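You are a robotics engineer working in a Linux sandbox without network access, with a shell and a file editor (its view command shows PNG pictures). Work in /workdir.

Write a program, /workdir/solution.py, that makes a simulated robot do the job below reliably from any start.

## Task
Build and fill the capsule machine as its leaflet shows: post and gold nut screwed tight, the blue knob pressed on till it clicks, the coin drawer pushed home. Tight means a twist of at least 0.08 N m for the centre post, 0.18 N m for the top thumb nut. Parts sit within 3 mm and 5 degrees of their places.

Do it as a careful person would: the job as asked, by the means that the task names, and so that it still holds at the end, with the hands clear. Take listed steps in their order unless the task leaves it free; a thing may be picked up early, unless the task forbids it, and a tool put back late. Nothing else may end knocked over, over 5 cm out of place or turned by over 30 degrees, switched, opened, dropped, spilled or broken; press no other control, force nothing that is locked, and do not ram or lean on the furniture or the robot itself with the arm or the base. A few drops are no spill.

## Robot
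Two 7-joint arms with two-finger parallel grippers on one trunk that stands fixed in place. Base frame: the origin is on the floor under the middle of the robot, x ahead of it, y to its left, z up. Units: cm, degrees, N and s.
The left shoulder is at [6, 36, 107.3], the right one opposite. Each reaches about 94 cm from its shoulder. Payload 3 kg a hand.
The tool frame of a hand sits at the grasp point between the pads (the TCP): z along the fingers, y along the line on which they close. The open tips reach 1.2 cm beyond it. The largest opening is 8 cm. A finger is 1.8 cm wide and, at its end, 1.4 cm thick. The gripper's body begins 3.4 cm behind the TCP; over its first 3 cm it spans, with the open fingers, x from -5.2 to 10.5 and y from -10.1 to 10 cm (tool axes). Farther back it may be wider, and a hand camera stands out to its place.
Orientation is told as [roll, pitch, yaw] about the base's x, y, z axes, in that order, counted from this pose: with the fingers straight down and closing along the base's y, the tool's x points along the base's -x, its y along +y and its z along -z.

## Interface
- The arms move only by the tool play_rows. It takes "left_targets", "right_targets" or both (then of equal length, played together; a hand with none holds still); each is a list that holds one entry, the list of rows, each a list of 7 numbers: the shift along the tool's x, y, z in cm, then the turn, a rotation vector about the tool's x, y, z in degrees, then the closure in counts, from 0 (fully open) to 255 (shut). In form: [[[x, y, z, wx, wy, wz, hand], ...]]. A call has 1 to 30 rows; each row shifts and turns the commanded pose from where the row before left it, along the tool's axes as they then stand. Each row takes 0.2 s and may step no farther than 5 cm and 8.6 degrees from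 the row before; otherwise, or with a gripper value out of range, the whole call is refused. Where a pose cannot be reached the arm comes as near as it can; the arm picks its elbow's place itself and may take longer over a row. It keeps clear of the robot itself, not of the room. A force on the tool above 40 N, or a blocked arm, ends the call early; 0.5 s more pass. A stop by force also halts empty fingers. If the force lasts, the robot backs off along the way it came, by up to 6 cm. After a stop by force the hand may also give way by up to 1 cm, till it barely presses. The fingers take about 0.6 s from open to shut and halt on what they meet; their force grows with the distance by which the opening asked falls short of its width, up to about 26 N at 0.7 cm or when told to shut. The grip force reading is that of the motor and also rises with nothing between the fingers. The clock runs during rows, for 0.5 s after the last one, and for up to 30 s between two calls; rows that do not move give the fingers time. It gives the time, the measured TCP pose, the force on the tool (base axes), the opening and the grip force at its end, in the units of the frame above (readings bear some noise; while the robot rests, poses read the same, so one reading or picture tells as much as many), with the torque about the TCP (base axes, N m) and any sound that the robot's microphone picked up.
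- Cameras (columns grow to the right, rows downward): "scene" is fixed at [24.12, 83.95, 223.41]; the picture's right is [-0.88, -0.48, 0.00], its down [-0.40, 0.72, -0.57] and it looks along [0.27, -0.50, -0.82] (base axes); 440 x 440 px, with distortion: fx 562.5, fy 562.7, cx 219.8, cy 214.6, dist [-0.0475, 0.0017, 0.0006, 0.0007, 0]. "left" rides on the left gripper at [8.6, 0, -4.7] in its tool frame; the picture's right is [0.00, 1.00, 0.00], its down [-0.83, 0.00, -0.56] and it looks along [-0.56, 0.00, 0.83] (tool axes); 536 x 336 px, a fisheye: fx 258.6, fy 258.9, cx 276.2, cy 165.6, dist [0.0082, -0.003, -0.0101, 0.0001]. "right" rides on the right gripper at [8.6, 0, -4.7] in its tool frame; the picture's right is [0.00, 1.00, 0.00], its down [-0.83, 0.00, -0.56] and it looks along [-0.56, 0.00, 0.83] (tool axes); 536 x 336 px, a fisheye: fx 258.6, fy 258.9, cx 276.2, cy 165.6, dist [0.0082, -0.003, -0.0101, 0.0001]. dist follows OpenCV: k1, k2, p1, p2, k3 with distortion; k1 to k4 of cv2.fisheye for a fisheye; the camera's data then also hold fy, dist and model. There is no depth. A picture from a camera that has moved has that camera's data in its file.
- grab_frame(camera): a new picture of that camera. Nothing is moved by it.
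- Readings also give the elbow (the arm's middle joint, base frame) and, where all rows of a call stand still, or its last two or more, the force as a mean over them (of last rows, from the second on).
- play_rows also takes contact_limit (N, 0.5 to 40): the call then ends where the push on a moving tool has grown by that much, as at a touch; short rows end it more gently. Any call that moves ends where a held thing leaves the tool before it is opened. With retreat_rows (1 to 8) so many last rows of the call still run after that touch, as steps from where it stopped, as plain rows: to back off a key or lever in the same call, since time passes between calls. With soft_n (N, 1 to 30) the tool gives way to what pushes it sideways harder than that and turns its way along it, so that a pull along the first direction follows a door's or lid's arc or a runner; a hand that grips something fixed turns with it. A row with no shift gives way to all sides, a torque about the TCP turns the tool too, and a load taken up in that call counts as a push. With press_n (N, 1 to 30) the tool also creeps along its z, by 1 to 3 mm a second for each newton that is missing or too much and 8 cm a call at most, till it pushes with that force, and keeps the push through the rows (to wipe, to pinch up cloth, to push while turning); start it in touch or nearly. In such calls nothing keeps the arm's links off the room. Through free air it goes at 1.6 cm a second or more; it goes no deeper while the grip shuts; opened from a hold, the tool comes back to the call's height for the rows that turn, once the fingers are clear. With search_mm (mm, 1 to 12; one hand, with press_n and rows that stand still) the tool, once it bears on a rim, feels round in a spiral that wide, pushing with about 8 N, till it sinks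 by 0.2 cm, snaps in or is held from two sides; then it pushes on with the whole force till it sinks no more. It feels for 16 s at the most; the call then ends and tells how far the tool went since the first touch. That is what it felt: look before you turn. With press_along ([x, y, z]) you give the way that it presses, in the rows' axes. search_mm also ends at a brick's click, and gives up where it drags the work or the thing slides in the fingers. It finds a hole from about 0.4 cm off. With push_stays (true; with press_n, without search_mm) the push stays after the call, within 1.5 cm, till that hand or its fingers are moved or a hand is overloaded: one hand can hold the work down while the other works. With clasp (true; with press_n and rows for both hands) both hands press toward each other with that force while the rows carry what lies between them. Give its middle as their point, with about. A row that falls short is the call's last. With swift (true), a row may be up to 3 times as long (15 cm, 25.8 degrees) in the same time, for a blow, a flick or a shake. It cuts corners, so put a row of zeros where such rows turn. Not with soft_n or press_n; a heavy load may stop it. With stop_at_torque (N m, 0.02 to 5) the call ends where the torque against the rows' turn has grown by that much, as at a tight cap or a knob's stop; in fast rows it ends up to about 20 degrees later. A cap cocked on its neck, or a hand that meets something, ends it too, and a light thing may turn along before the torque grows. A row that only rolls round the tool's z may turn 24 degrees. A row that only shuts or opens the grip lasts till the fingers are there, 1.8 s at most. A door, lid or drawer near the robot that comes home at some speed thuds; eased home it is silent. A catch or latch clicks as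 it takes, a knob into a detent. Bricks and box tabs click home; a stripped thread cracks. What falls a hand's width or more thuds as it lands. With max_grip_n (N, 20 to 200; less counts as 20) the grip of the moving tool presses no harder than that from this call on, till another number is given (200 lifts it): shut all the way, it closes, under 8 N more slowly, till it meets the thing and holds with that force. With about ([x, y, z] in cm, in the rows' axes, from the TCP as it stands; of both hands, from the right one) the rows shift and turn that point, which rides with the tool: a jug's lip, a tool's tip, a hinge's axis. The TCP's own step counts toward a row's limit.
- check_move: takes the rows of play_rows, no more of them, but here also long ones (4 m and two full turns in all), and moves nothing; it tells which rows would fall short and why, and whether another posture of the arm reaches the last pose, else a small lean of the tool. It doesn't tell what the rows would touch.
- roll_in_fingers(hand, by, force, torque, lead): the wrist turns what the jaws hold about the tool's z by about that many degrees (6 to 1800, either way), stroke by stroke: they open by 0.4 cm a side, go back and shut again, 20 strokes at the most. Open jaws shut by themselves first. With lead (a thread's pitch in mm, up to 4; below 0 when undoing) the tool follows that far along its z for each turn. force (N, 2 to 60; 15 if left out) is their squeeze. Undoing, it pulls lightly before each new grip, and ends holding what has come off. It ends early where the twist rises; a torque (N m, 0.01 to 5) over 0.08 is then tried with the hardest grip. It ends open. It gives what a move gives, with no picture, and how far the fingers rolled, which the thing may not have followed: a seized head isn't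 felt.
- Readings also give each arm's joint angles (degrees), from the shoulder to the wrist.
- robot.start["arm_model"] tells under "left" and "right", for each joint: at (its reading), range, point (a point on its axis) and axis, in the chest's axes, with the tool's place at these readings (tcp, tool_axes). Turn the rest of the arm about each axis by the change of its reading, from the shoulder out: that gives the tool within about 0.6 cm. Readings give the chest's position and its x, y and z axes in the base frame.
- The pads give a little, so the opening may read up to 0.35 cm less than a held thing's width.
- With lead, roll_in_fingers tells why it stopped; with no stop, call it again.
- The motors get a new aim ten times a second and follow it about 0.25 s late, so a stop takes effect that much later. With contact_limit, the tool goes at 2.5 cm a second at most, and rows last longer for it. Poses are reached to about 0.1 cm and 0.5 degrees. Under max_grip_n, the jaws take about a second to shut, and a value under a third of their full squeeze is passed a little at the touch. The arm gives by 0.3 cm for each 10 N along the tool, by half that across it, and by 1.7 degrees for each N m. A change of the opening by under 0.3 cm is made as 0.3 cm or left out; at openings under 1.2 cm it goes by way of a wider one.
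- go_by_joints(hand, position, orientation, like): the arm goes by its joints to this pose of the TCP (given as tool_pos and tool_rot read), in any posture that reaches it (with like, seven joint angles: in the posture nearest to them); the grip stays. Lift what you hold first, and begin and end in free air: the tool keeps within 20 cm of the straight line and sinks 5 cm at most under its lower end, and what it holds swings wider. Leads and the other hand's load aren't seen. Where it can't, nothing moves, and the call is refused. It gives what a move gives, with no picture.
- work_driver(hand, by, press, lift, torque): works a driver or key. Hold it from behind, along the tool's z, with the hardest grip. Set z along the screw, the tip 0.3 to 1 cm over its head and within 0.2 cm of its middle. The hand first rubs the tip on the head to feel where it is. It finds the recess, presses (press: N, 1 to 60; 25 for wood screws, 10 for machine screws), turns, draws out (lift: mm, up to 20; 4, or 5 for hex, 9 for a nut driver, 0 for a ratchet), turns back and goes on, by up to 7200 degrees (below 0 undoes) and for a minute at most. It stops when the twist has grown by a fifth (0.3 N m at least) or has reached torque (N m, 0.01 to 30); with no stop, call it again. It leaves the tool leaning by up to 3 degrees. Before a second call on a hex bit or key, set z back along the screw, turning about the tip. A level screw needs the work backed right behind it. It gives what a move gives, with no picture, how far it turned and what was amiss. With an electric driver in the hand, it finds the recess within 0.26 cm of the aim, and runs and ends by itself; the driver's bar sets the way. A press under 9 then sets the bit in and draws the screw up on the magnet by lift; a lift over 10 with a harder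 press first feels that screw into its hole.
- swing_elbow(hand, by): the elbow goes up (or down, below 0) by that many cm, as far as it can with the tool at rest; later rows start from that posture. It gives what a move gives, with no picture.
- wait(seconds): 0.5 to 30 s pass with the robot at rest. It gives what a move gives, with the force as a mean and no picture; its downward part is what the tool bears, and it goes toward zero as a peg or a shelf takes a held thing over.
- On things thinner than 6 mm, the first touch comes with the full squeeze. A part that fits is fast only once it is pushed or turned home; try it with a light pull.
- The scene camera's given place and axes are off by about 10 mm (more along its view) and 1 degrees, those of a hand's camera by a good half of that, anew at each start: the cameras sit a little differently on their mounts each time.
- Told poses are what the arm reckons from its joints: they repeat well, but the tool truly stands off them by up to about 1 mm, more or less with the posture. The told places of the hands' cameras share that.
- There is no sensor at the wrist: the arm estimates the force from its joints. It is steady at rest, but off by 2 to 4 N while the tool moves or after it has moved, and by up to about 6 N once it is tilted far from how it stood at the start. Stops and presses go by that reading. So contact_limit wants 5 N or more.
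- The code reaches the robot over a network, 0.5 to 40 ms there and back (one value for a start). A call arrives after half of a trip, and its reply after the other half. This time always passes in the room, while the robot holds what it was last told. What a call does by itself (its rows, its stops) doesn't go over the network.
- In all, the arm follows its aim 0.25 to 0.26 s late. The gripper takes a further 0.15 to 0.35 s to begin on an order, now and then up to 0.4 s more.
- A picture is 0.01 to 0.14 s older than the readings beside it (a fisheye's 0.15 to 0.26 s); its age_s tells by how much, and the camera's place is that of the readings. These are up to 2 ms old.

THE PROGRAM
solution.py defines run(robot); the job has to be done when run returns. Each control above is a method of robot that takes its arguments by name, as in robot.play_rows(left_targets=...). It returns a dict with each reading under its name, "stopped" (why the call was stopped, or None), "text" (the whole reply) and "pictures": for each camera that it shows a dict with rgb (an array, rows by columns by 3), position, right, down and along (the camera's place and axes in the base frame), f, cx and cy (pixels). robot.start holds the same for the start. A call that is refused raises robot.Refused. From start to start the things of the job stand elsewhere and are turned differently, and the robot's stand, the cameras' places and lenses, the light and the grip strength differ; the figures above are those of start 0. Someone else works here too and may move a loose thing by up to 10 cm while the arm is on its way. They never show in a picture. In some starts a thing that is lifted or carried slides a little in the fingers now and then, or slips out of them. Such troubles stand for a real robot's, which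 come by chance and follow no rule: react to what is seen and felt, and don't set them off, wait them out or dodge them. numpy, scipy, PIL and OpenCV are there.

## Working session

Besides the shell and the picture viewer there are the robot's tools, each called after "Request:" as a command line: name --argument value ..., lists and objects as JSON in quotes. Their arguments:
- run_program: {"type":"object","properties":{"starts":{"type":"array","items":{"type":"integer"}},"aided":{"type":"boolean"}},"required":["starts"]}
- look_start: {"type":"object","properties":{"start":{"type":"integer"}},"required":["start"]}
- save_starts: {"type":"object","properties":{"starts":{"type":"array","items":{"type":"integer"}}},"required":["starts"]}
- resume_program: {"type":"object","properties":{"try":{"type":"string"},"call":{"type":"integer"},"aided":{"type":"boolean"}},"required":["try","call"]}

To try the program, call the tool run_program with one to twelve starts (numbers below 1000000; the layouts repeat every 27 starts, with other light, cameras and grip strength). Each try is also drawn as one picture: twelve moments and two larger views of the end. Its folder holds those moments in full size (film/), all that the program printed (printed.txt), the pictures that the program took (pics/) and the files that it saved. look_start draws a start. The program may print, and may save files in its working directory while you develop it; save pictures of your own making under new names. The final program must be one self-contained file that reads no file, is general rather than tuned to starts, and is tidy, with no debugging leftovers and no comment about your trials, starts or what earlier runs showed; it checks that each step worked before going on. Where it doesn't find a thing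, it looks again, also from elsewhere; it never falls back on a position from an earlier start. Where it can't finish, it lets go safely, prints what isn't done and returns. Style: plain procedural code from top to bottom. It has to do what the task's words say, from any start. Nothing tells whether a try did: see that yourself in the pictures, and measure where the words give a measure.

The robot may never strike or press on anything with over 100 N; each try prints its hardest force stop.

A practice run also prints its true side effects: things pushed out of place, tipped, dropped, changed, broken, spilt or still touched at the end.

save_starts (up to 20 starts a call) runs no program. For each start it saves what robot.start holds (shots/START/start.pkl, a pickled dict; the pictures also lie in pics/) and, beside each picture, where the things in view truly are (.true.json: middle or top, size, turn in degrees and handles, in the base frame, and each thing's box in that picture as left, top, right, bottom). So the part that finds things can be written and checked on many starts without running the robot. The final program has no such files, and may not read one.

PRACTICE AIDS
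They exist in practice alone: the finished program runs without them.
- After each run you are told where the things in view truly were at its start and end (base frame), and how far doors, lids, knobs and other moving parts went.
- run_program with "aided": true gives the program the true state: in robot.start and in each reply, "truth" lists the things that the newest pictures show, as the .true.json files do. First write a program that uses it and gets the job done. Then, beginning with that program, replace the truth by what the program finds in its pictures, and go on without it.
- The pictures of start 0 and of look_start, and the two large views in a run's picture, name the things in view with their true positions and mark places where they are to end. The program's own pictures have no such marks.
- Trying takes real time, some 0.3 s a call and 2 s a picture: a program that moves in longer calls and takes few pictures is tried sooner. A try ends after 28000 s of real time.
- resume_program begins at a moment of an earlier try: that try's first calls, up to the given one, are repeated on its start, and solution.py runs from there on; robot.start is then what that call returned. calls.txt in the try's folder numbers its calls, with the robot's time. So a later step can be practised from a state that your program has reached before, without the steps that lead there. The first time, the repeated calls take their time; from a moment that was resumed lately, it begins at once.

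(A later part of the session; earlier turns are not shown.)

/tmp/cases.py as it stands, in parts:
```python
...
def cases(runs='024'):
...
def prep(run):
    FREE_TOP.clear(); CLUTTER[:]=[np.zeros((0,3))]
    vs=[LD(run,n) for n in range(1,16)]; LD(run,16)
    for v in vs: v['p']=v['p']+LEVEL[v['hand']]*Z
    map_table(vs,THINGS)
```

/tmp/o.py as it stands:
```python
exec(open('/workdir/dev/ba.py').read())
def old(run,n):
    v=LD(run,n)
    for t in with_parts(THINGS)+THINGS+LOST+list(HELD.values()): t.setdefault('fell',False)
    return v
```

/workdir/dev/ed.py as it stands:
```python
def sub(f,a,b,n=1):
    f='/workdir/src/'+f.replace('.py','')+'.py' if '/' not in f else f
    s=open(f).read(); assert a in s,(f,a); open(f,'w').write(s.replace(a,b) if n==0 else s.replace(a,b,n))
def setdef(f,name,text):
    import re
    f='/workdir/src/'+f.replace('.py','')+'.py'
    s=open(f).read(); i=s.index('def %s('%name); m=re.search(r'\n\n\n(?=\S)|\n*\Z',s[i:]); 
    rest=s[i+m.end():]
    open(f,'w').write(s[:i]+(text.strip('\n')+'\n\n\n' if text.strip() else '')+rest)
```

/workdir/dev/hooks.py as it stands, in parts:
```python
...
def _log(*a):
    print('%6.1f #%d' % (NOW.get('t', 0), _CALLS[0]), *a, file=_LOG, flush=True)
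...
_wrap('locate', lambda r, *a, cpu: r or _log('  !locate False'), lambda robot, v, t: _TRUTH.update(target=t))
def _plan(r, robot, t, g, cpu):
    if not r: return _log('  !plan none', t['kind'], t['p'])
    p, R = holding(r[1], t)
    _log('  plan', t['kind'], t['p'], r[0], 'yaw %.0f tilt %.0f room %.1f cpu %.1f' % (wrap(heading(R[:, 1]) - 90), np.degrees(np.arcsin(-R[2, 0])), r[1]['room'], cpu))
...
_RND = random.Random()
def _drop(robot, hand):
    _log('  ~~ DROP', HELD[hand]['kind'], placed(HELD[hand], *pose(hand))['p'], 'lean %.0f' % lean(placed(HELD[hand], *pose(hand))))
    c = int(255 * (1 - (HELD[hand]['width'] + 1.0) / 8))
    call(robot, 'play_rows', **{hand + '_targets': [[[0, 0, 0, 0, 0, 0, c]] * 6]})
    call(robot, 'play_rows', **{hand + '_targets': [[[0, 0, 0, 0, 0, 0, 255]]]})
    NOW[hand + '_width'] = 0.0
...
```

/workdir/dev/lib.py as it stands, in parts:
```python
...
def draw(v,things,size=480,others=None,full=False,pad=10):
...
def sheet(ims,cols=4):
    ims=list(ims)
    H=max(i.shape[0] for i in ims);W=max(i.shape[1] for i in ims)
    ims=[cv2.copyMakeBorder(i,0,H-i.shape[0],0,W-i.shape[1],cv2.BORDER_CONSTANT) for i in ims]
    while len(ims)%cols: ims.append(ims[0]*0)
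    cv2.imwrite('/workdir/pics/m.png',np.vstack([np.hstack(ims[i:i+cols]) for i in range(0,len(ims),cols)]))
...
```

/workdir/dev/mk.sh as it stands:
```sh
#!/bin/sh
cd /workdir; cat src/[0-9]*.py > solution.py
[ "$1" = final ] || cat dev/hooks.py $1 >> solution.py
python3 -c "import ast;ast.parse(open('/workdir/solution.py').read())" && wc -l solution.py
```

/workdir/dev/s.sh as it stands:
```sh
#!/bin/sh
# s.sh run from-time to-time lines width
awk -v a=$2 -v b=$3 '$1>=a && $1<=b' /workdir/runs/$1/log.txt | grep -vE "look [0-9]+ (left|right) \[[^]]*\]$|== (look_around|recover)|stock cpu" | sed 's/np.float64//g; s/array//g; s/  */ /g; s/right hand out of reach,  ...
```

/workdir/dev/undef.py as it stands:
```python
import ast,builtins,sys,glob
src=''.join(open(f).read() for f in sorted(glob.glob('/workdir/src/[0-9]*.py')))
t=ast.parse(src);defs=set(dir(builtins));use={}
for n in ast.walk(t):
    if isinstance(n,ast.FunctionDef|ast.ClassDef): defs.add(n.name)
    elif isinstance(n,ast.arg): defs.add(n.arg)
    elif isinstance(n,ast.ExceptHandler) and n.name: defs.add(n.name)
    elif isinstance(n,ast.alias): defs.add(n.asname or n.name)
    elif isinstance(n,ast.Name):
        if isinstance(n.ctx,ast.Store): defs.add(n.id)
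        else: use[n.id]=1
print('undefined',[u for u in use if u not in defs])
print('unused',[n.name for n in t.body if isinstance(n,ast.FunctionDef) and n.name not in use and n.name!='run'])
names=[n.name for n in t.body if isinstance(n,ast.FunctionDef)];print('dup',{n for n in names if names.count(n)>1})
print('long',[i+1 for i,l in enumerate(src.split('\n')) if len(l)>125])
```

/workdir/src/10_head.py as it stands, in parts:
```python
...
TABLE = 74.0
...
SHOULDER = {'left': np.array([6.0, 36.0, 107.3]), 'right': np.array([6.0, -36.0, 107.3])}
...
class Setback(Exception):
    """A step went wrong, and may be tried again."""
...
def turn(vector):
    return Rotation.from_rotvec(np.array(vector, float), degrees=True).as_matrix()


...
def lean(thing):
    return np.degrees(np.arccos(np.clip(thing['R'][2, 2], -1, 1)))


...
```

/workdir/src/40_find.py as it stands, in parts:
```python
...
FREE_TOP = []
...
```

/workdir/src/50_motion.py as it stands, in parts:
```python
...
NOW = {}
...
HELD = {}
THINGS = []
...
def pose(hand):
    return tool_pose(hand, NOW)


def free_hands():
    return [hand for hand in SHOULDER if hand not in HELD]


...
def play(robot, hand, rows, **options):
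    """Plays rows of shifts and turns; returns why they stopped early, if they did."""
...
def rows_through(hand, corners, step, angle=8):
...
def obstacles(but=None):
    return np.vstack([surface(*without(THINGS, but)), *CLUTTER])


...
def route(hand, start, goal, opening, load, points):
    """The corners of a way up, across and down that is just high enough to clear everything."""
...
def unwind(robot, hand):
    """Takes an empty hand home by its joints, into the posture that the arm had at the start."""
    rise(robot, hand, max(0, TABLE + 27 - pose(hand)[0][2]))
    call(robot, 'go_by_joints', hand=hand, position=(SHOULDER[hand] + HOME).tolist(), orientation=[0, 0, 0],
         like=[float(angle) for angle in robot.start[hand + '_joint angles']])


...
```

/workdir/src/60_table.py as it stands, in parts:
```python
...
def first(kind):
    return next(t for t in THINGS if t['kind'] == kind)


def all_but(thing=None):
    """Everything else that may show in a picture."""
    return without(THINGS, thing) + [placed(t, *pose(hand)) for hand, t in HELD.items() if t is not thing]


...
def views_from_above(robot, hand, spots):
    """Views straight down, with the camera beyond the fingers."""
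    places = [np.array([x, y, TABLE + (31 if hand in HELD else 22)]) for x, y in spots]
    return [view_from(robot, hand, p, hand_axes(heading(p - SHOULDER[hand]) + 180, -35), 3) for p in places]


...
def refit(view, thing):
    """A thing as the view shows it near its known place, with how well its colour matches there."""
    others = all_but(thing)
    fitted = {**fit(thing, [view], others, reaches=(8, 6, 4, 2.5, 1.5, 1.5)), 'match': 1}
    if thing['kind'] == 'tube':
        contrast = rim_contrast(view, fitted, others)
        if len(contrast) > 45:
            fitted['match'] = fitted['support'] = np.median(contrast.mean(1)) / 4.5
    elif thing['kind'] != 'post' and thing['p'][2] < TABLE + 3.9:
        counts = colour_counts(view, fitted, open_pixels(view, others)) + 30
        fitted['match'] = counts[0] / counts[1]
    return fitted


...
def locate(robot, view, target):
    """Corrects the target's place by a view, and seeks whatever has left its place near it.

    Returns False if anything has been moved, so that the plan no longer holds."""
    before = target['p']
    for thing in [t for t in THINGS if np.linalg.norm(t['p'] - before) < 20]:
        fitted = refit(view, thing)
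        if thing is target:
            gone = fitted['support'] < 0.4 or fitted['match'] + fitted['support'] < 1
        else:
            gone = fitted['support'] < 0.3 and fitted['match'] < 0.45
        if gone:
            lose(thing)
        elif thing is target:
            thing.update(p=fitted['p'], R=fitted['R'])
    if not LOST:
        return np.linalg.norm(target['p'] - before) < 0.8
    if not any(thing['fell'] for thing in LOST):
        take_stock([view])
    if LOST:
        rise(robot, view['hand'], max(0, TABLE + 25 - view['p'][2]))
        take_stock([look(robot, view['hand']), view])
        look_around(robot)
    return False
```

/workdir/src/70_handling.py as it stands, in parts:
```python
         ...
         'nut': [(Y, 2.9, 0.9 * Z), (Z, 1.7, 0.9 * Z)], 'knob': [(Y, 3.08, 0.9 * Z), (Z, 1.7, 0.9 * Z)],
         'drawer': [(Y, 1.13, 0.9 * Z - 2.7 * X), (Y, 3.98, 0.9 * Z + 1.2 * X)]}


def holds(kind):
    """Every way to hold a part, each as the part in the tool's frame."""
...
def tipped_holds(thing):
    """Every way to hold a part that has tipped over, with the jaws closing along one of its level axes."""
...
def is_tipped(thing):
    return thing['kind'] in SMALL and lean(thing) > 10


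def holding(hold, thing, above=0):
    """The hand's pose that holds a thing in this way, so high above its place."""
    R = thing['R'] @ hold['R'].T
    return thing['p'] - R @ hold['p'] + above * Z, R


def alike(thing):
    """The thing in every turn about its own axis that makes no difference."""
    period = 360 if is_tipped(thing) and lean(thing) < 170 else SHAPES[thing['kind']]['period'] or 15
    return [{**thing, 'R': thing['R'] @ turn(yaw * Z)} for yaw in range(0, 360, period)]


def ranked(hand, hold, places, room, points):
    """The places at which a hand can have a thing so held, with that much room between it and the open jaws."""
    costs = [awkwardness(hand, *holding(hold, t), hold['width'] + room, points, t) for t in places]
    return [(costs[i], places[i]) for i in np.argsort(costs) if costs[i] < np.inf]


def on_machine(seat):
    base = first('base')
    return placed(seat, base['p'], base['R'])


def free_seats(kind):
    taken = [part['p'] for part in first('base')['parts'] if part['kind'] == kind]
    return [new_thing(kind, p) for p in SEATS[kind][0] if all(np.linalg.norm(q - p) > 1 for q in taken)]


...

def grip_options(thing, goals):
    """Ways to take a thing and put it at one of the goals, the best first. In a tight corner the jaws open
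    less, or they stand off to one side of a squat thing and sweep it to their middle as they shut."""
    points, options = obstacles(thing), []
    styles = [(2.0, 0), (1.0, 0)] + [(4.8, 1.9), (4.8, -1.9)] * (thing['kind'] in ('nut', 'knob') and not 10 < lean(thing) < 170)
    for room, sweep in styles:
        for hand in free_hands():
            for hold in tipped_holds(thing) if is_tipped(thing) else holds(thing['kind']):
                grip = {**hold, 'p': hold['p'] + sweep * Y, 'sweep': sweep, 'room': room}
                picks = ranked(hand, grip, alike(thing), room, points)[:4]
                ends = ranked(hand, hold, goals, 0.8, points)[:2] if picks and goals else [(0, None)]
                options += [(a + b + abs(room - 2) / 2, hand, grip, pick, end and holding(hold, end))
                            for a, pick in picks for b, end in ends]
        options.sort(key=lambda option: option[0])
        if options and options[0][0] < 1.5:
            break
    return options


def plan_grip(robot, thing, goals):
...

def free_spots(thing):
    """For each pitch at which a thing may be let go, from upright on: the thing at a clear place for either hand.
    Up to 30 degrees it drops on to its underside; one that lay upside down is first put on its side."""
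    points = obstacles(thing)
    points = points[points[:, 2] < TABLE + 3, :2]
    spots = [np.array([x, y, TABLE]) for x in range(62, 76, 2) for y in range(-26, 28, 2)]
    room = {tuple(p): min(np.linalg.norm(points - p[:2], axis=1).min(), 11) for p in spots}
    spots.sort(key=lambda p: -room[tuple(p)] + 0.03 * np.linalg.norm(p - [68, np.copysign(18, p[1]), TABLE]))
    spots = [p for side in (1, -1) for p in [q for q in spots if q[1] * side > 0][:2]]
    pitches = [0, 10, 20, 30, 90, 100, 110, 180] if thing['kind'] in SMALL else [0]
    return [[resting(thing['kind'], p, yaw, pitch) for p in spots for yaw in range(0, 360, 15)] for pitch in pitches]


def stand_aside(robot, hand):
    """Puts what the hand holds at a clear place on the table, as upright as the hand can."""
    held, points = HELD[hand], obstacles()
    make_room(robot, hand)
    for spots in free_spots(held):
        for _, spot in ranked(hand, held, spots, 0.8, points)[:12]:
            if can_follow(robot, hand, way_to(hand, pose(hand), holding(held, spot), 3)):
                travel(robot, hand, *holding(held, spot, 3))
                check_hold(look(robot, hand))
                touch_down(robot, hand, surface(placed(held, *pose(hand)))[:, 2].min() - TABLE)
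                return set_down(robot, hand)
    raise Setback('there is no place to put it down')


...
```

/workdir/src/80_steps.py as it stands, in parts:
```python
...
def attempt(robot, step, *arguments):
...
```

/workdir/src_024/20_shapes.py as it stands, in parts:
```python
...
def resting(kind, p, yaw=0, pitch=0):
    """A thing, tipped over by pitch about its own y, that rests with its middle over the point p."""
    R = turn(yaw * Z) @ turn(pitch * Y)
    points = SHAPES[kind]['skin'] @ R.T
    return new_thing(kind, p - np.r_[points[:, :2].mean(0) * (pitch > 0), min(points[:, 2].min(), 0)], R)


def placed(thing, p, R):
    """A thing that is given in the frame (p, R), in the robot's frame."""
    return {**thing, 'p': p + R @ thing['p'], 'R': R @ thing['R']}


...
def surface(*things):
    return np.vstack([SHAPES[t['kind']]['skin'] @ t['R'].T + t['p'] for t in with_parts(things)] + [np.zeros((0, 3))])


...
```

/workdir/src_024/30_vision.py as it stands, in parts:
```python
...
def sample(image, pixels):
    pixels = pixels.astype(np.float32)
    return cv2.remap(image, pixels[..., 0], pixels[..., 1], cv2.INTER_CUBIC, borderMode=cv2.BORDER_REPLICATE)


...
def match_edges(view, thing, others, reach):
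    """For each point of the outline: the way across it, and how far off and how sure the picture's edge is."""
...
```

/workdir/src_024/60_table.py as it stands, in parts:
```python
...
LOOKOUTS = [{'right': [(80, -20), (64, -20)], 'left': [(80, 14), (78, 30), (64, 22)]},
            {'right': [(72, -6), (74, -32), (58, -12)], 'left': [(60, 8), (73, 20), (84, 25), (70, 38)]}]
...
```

```bash
cd /workdir; cat > /tmp/e.py <<'E'
exec(open('/workdir/dev/ed.py').read())
setdef('70_handling','grip_options','''
def grip_options(thing, goals):
    """Ways to take a thing and put it at one of the goals, the best first. In a tight corner the jaws open
    less, or they stand off to one side of a squat thing and sweep it to their middle as they shut."""
    points, options = obstacles(thing), []
    ways = [(hand, hold, ends) for hand in free_hands()
            for hold in (tipped_holds(thing) if is_tipped(thing) else holds(thing['kind']))
            if (ends := ranked(hand, hold, goals, 0.8, points)[:2])]
    squat = thing['kind'] in ('nut', 'knob') and not 10 < lean(thing) < 170
    for room, sweep in [(2.0, 0), (1.0, 0)] + [(4.8, 1.9), (4.8, -1.9)] * squat:
        for hand, hold, ends in ways:
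            grip = {**hold, 'p': hold['p'] + sweep * Y, 'sweep': sweep, 'room': room}
            options += [(a + b + abs(room - 2) / 2, hand, grip, pick, holding(hold, end))
                        for a, pick in ranked(hand, grip, alike(thing), room, points)[:4] for b, end in ends]
        options.sort(key=lambda option: option[0])
        if options and options[0][0] < 1.5:
            break
    return options
''')
setdef('70_handling','free_spots','''
def free_spots(thing):
    """For each pitch at which a thing may be let go, from upright on: the thing at clear places for either hand.
    From the first few it drops on to its underside; from the others it has to be turned further."""
    points = obstacles(thing)
    points = points[points[:, 2] < TABLE + 3, :2]
    spots = [np.array([x, y, TABLE]) for x in range(62, 78, 2) for y in range(-26, 28, 2)]
    room = {tuple(p): min(np.linalg.norm(points - p[:2], axis=1).min(), 11) for p in spots}
    spots.sort(key=lambda p: -room[tuple(p)] + 0.05 * np.linalg.norm(p - [70, np.copysign(18, p[1]), TABLE]))
    spots = [next(p for p in spots if p[1] * side > 0) for side in (1, -1)]
    pitches = PITCHES.get(thing['kind'], [0]) if is_tipped(thing) else [0]
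    return [[resting(thing['kind'], p, yaw, pitch) for p in spots for yaw in range(0, 360, 15)] for pitch in pitches]
''')
sub('70_handling','''(Y, 3.98, 0.9 * Z + 1.2 * X)]}''','''(Y, 3.98, 0.9 * Z + 1.2 * X)]}
PITCHES = {'capsule': [0, 10, 20, 30, 90], 'post': [90], 'nut': [0, 20, 40, 90, 100, 110, 180],
           'knob': [0, 20, 40, 90, 100, 110, 180], 'drawer': [0, 20, 40, 90, 100, 180]}''')
sub('70_handling','''    for spots in free_spots(held):''','''    for spots in free_spots(placed(held, *pose(hand))):''')
E
python3 /tmp/e.py
cat > /tmp/b.py <<'E'
exec(open('/tmp/cases.py').read())
from multiprocessing import Pool
def one(c):
    kind,pitch,gone=c
    LD('023_start4',16); HELD.clear()
    for t in THINGS: t['fell']=False
    THINGS[:]=[t for t in THINGS if t['kind'] not in gone]
    t0=time.time(); out=[]
    x=resting(kind,np.array([65.,-10,74]),0,pitch)
    for sp in (0,24):
      o=''
      for yaw in range(0,24,2):
        x=free_spots({**x,'R':turn(90*Y)})[0][sp]; x=resting(kind,np.r_[surface(x)[:,:2].mean(0),TABLE],yaw*15,pitch)
        if kind=='post':
            o+=' %d'%len(grip_options(x,[t for seat in free_seats(kind) for t in alike(on_machine(seat))])); continue
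        for P,s in zip(PITCHES[kind],free_spots(x)):
            if grip_options(x,s): o+=' %d'%P; break
        else: o+=' X'
      out.append('%s:%s'%(x['p'][:2].round(),o))
    return '%s %d %s %.0fs'%(kind,pitch,out,time.time()-t0)
with Pool(2) as P: print('\n'.join(P.map(one,[('capsule',90,['wheel']),('post',90,['wheel','capsule','post']),('knob',90,['wheel','capsule','post','tube','lid','nut','knob']),('drawer',180,['wheel','capsule','post','tube','lid','nut','knob','drawer']),('drawer',90,['wheel','capsule','post','tube','lid','nut','knob','drawer'])],1)))
E
time python3 /tmp/b.py
```

```text
capsule 90 ['[64. 13.]: 20 30 30 30 20 20 20 20 20 20 30 20', '[ 60. -25.]: 90 30 90 90 90 20 20 20 20 20 20 20'] 179s
post 90 ['[63. 14.]: 8 6 4 4 16 20 20 8 14 6 10 20', '[ 61. -22.]: 10 10 4 10 10 10 10 10 4 10 10 10'] 50s
knob 90 ['[71. 14.]: 40 40 20 20 40 20 20 20 40 40 90 40', '[ 69. -24.]: 40 40 40 40 40 40 20 20 40 20 20 40'] 66s
drawer 180 ['[71. 18.]: 90 90 90 90 90 90 90 90 90 90 100 90', '[ 71. -24.]: 90 90 180 180 90 100 90 90 90 90 90 90'] 63s
drawer 90 ['[70. 18.]: 20 0 0 0 0 0 0 0 0 0 20 20', '[ 70. -24.]: 20 20 20 20 0 0 0 0 0 0 0 0'] 26s
real	3m25.705s
user	6m21.322s
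sys	0m0.192s
```

```bash
cd /workdir; grep -h "plan capsule" runs/02[23]_*/log.txt | grep -c "room 4.8"; dev/s.sh 024_start3 1008 1120 60 150 | uniq -f2 | grep -vE "OOR|check" | head -8; echo; dev/s.sh 024_start2 6056 6200 60 150 | uniq -f2 | grep -vE "OOR|check" | head -12; for k in lid wheel tube capsule nut knob drawer post base; do echo -n "$k: "; grep -h "refit $k" runs/02[23]_*/log.txt | awk '{print $6}' | sort -n | head -12 | tr '\n' ' '; echo; done
```

```text
0
1008.8 #694 !! Setback in settle the hand did not get to its place
1008.8 #694 !! Unfinished in attempt the hand did not get to its place
1008.8 #694 ==== FAILED post the hand did not get to its place
1008.8 #694 ==== TEST lid

6056.8 #4809 look 779 left [70.88 8.93 76.77] held err [-0.01 -0.12 -0.05] dyaw 0
6056.8 #4809 held w 2.24 seems [ 0.05 0.04 -0.11] sup 0.87/206 err [-0.01 -0.12 -0.05] dyaw 0
6056.8 #4809 ==== OK wheel err [-0.01 -0.12 -0.05] dyaw 0
6056.8 #4809 == stand_aside left
6062.6 #4813 look 780 left [68.01 12. 79.78] held err [ 0.06 -0.1 -0.04] dyaw 0
6062.6 #4814 play left {'contact_limit': 6} [68.14, 12.02, 76.71] F [0.1, -1.3, 2.0] M [-0.03, 0.14, 0.33] w 2.24 stopped in row 9 (left hand): the fo
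6069.2 #4818 refit tube sup 0.89 seen 75 match 1.00 moved [0.17 0.36 0. ] err [0.17 0.28 0. ]
6069.2 #4818 refit wheel sup 0.81 seen 292 match 0.98 moved [-0.05 0.01 0. ] err [ 0.04 -0.07 0.05] dyaw 0
6069.2 #4818 ==== TEST tube
lid: 0.48 0.79 0.83 0.85 0.88 0.88 0.92 0.92 0.92 0.96 0.96 0.97 
wheel: 0.07 0.09 0.09 0.51 0.61 0.82 0.85 0.86 0.87 0.89 0.89 0.89 
tube: 0.00 0.00 0.00 0.00 0.00 0.04 0.10 0.59 0.60 0.60 0.61 0.62 
capsule: 0.04 0.09 0.60 0.70 0.74 0.79 0.79 0.80 0.80 0.81 0.82 0.83 
nut: 0.48 0.53 0.57 0.63 0.65 0.67 0.70 0.71 0.71 0.73 0.73 0.73 
knob: 0.62 0.63 0.90 0.90 0.90 0.92 0.92 0.92 0.94 0.94 0.94 0.94 
drawer: 0.75 0.77 0.78 0.80 0.82 0.82 0.83 0.83 0.83 0.85 0.86 0.87 
post: 0.68 0.69 0.75 0.76 0.76 0.78 0.78 0.78 0.78 0.80 0.80 0.81 
base: 0.15 0.19 0.45 0.60 0.61 0.62 0.63 0.64 0.65 0.65 0.67 0.67 
```

```bash
cd /workdir; dev/s.sh 024_start3 1009 5000 400 130 | uniq -f2 | grep -vE "OOR|check" | head -7; echo; dev/s.sh 024_start2 6070 8000 400 130 | uniq -f2 | grep -vE "OOR|check" | head -9; grep -hE "refit lid sup 0\.[3456]" runs/02[234]_*/log.txt | cut -c1-120 | sort -u -k6 | head -5;  grep -E "refit lid sup 0.4[48]" runs/02[234]_*/log.txt | cut -c1-50 | head -3
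```

```text
1024.9 #814 refit lid sup 0.79 seen 115 match 0.99 moved [-0.07 -0.06 0. ] err [ 0. -0.11 0.05]
1026.0 #816 play right {'contact_limit': 8} [81.73, -22.39, 77.65] F [-0.9, -1.9, 3.7] M [0.18, 0.18, 0.29] w 4.44
1030.7 #819 look 123 right [ 81.71 -22.42 77.61] held err [ 0.01 -0.14 -0.05]
1030.7 #819 held w 2.49 seems [-0.1 0.01 0.09] sup 0.82/87 err [ 0.01 -0.14 -0.05]
1030.7 #819 == stand_aside right
1035.8 #823 look 124 right [ 61.95 -25.96 80.57] held err [-0.06 -0.07 0.01]
1035.8 #824 play right {'contact_limit': 6} [61.96, -25.97, 79.69] F [-0.6, -3.4, 1.7] M [0.35, 0.16, 0.6] w 2.49 stopped in row 4

6086.9 #4883 refit tube sup 3.47 seen 157 match 3.47 moved [0.03 0.05 0. ] err [ 0.03 -0.03 0. ]
6087.9 #4885 play left {'contact_limit': 8} [78.64, 24.44, 80.56] F [2.5, -0.3, 1.6] M [0.0, 0.23, 0.32] w 2.34
6092.3 #4888 look 783 left [78.65 24.45 80.62] held err [ 0.04 -0.13 -0.01]
6092.3 #4888 held w 0.34 seems [-0.06 0.04 -0.07] sup 0.99/70 err [ 0.04 -0.13 -0.01]
6092.3 #4888 == stand_aside left
6096.3 #4892 look 784 left [69.13 28.87 83.69] held err [-0.06 -0.11 0.04] tilt 0/1
6096.3 #4893 play left {'contact_limit': 6} [69.16, 28.89, 80.55] F [2.3, -0.1, 1.8] M [-0.01, 0.22, 0.03] w 0.34 stopped in row 9
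6102.4 #4897 refit holder sup 0.93 seen 27 match 0.49 moved [-0. 0.04 0. ] err [ 0.03 -0.03 0. ] dyaw 1
6102.4 #4897 refit tube sup 3.18 seen 146 match 3.18 moved [0.04 0.02 0. ] err [0.04 0.01 0. ]
4054.4 #2630      refit lid sup 0.30 seen 173 match 0.89 moved [ 0.01 -0.05  0.  ] err [ 0.43 -0.31 -1.35] tilt 0/16
4819.8 #3101      refit lid sup 0.30 seen 174 match 0.86 moved [0.01 0.   0.  ] err [ 0.45 -0.32 -1.35] tilt 0/16
4238.7 #2746      refit lid sup 0.30 seen 174 match 0.89 moved [-0.05  0.    0.  ] err [ 0.42 -0.29 -1.35] tilt 0/16
2161.2 #1496      refit lid sup 0.31 seen 173 match 0.88 moved [-0.02 -0.01  0.  ] err [ 0.43 -0.31 -1.35] tilt 0/16
1932.1 #1359      refit lid sup 0.31 seen 173 match 0.89 moved [ 0.02 -0.    0.  ] err [ 0.45 -0.28 -1.35] tilt 0/16
runs/022_start7/log.txt: 756.9 #393      refit lid
runs/024_start1/log.txt:1004.0 #544      refit lid
```

```bash
cd /workdir; cat > /tmp/e.py <<'E'
exec(open('/workdir/dev/ed.py').read())
sub('60_table',"'match': 1}","'match': 0.85}")
sub('60_table',"elif thing['kind'] != 'post' and thing['p'][2] < TABLE + 3.9:","elif thing['kind'] != 'post' and not thing['fell']:")
sub('60_table',"gone = fitted['support'] < 0.4 or fitted['match'] + fitted['support'] < 1\n","gone = fitted['match'] + fitted['support'] < (1 if fitted['support'] > 0.4 else 1.26)\n            thing['fell'] = thing['fell'] or gone and fitted['match'] > 0.86\n")
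E
python3 /tmp/e.py
cat > /tmp/a.py <<'E'
exec(open('/tmp/o.py').read())
v=LD('024_start1',112); t=refit(v,first('lid')); print(t['support'])
a=draw(v,[t],420,others=all_but(first('lid')))
pts,ac,off,w=match_edges(v,t,all_but(first('lid')),1.5); z=(pts[:,2]-74).round(2); r=np.linalg.norm(pts[:,:2]-t['p'][:2],axis=1).round(2)
for k in sorted(set(zip(z,r))): m=(z==k[0])&(r==k[1]); print(k,m.sum(),np.median(off[m]).round(2),np.median(w[m]).round(2))
sheet([a,draw(v,[],600,full=True)],2)
E
python3 /tmp/a.py | sed 's/np.float64//g'
```

```text
0.4438202247191011
((0.8), (6.0)) 29 0.58 1.0
((1.12), (6.0)) 88 1.21 1.0
((2.45), (1.28)) 2 0.25 0.44
((2.75), (1.28)) 2 -0.22 0.36
((3.05), (1.28)) 2 0.4 0.31
((3.35), (1.28)) 2 -0.22 0.28
((3.65), (1.28)) 2 -0.34 0.45
((3.92), (1.29)) 31 0.45 0.41
((3.93), (0.35)) 20 0.83 1.0
```

View /workdir/pics/m.png

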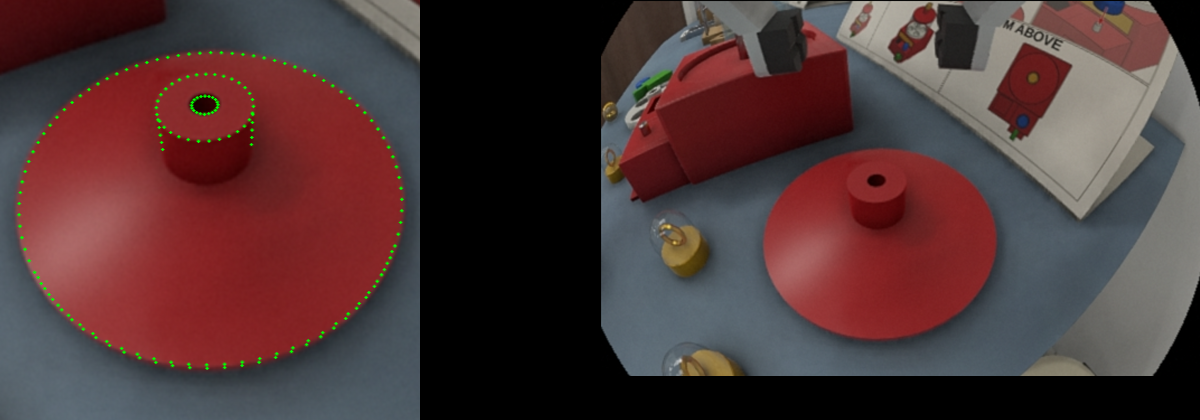

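```bash
cd /workdir; cat > dev/drop2.py <<'E'
PATIENCE = 1650
_pool = ['capsule'] * 2 + ['capsule', 'knob', 'drawer', 'nut', 'knob', 'drawer', 'nut', 'post', 'lid', 'wheel', 'tube']
_ARM = ['capsule'] + _RND.sample(_pool, 2)
_travel = travel
def travel(robot, hand, p, R, within=0.3):
    load = HELD.get(hand)
    if load and load['kind'] in _ARM and not load['fell'] and (load['kind'] != 'capsule' or _RND.random() < 0.5):
        _ARM.remove(load['kind'])
        up, over, goal = route(hand, pose(hand), (p, R), NOW[hand + '_width'], load, obstacles())
        rows = rows_through(hand, [up, up, over, over, goal], 3)
        lift = len(rows_through(hand, [up], 3))
        n = _RND.randint(min(2, lift), lift + 1) if _RND.random() < 0.6 else _RND.randint(lift, len(rows))
        play(robot, hand, rows[:n])
        _drop(robot, hand)
        raise Setback('it slipped out of the fingers')
    return _travel(robot, hand, p, R, within)
E
sed -i 's/^def _plan(r, robot, t, g, cpu):/def _plan(r, robot, t, g, cpu):/' dev/hooks.py; python3 dev/undef.py | tail -3; dev/mk.sh dev/drop2.py; cp -r src src_025
```

```text
unused []
dup set()
long [320, 469, 1264, 1407, 1468, 1544]
1793 solution.py
```

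```bash
cd /workdir; cat > /tmp/r.py <<'E'
def _run(robot):
    NOW.update(robot.start)
    attempt(robot, survey)
    _log('free', FREE_TOP[0].min(0), FREE_TOP[0].max(0))
    for hand in SHOULDER:
        for spot in LOOKOUTS[1][hand] + [(68, -26), (68, -14), (61, -20), (68, 24), (68, 36), (61, 30)][3 * (hand == 'left'):][:3]:
            views_from_above(robot, hand, [spot]); _log(hand, spot, np.round(NOW[hand + '_joint angles']))
        unwind(robot, hand); _log('unwound', NOW['text'][:80].replace('\n', '|'), NOW['stopped'], pose(hand)[0], np.round(NOW[hand + '_joint angles']))
E
dev/mk.sh /tmp/r.py
```

```text
1785 solution.py
```

Request:
run_program --starts '[1]' --aided true

```text
start 1: the program ran to its end; ended at 135 s after 90 calls; force stops 0; side effects: none; picture: runs/025_start1/film.png
truly, at the start (base frame, cm): capsule machine base middle [76.9, -5.3, 78.8], turned -93.0 degrees; capsule wheel middle [66.3, 12.9, 75.2], turned -83.0 degrees; ring capsule middle [59.2, -11.2, 75.7], turned 80.0 degrees; ring capsule middle [72.7, -18.4, 75.7], turned 158.0 degrees; ring capsule middle [72.9, -26.2, 75.7], turned 95.0 degrees; ring capsule middle [63.0, -21.8, 75.7], turned 152.0 degrees; hopper tube middle [83.7, 20.9, 77.6], turned -66.0 degrees; hopper lid middle [83.3, -22.1, 75.9], turned -103.0 degrees; coin drawer middle [67.1, 27.3, 74.9], turned -86.0 degrees; centre post middle [77.5, 34.2, 78.9], turned -123.0 degrees; top thumb nut middle [81.5, 9.0, 74.9], turned -74.0 degrees; turn knob middle [60.9, 34.9, 74.9], turned -81.0 degrees; tall wire hoop middle [79.0, 42.6, 80.3], turned 0.0 degrees; post holder middle [77.5, 34.2, 75.0], turned -123.0 degrees; low wire hoop middle [79.0, 46.1, 78.5], turned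 0.0 degrees
truly, at the end (base frame, cm): capsule machine base middle [76.9, -5.3, 78.8], turned -93.0 degrees; capsule wheel middle [66.3, 12.9, 75.2], turned -83.0 degrees; ring capsule middle [59.2, -11.2, 75.7], turned 80.0 degrees; ring capsule middle [72.7, -18.4, 75.7], turned 158.0 degrees; ring capsule middle [72.9, -26.2, 75.7], turned 95.0 degrees; ring capsule middle [63.0, -21.8, 75.7], turned 152.0 degrees; hopper tube middle [83.7, 20.9, 77.6], turned -66.0 degrees; hopper lid middle [83.3, -22.1, 75.9], turned -103.0 degrees; coin drawer middle [67.1, 27.3, 74.9], turned -86.0 degrees; centre post middle [77.5, 34.2, 78.9], turned -123.0 degrees; top thumb nut middle [81.5, 9.0, 74.9], turned -74.0 degrees; turn knob middle [60.9, 34.9, 74.9], turned -81.0 degrees; tall wire hoop middle [79.0, 42.6, 80.3], turned 0.0 degrees; low wire hoop middle [79.0, 46.1, 78.5], turned 0.0 degrees; tall wire hoop middle [79.0, 50.2, 80.3], turned 0.0 degrees; post holder middle [77.5, 34.2, 75.0], turned -123.0 degrees
```

```bash
cd /workdir; dev/s.sh 025_start1 60 999 40 190 | grep -v calib
```

```text
 70.7 #47 free [ 55.5 -30. ] [111.5 64.5]
 81.0 #50 left (62, 8) [ -8. 18. 28. 127. -57. 3. -134.]
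 84.2 #53 left (73, 20) [ -17. 27. 27. 115. -50. 8. -142.]
 87.2 #56 left (84, 25) [ -18. 42. 29. 92. -44. 20. -152.]
 90.3 #59 left (72, 36) [ -27. 22. 22. 122. -50. 4. -140.]
 93.3 #62 left (68, 24) [ -20. 18. 25. 127. -54. 3. -137.]
 96.2 #65 left (68, 36) [ -29. 16. 22. 130. -51. 1. -138.]
 99.2 #68 left (61, 30) [ -22. 7. 19. 141. -59. -4. -130.]
 100.5 #70 go_b left {'position': [52.0, 36.0, 101.3], 'orientation': [0, 0, 0], 'like': [6.0, -15.4, 5.6, 132.1, 1.7, 63.2, 10.8]} [52.02, 35.98, 101.28] F [-3.1, -2.1, -1.6] M [0.25, -0.38
 105.7 #70 unwound t: 105.7|left_tool_pos: [52.02, 35.98, 101.28]|left_tool_rot: [0.1, -0.1, 0.2]|l None [ 52.02 35.98 101.33] [ -6. -11. 6. 140. 1. 51. -1.]
 113.0 #73 right (74, -27) [ -26. 27. 30. 116. -53. 9. -140.]
 116.4 #76 right (72, -6) [ -10. 34. 35. 106. -56. 15. -140.]
 119.4 #79 right (62, -4) [ -10. 22. 34. 123. -61. 7. -132.]
 122.9 #82 right (68, -26) [ -25. 18. 28. 127. -56. 3. -134.]
 125.9 #85 right (68, -14) [ -16. 23. 32. 121. -58. 7. -134.]
 128.8 #88 right (61, -20) [ -19. 11. 26. 136. -64. -2. -126.]
 130.0 #90 go_b right {'position': [52.0, -36.0, 101.3], 'orientation': [0, 0, 0], 'like': [20.6, -10.2, 5.5, 124.9, 1.1, 65.3, 25.6]} [51.98, -35.96, 101.33] F [-1.1, 0.7, 0.0] M [0.07, -0.
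 134.7 #90 unwound t: 134.7|left_tool_pos: [51.97, 35.99, 101.29]|left_tool_rot: [0.1, -0.1, 0.2]|l None [ 51.98 -35.96 101.43] [ 11. -11. -11. 140. -3. 51. 2.]
 134.7 #90 END
```

```bash
cd /workdir; cat > /tmp/e.py <<'E'
exec(open('/workdir/dev/ed.py').read())
sub('70_handling','''    room = {tuple(p): min(np.linalg.norm(points - p[:2], axis=1).min(), 11) for p in spots}
    spots.sort(key=lambda p: -room[tuple(p)] + 0.05 * np.linalg.norm(p - [70, np.copysign(18, p[1]), TABLE]))
''','''    spots.sort(key=lambda p: 0.05 * np.linalg.norm(p - [70, np.copysign(18, p[1]), TABLE])
               - min(np.linalg.norm(points - p[:2], axis=1).min(), 11)
               - 0.008 * np.sum(np.linalg.norm(FREE_TOP[0] - p[:2], axis=1) < 9))
''')
E
python3 /tmp/e.py; cat > /tmp/a.py <<'E'
exec(open('/tmp/cases.py').read())
prep('023_start4'); HELD.clear()
for gone in [[],['wheel'],['wheel','capsule'],['wheel','capsule','tube','lid','nut']]:
    THINGS[:]=[t for t in THINGS if t['kind'] not in gone]
    s=free_spots(resting('knob',np.array([60,0,74.]),0,90)); print(s[0][0]['p'],s[0][24]['p'],len(s))
E
python3 /tmp/a.py; dev/mk.sh dev/drop2.py; rm -r src_025; cp -r src src_026
```

```text
[64. 18. 74.] [ 64. -26.  74.] 7
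[66. 12. 74.] [ 64. -26.  74.] 7
[66. 12. 74.] [ 64. -22.  74.] 7
[66. 12. 74.] [ 64. -22.  74.] 7
1794 solution.py
```

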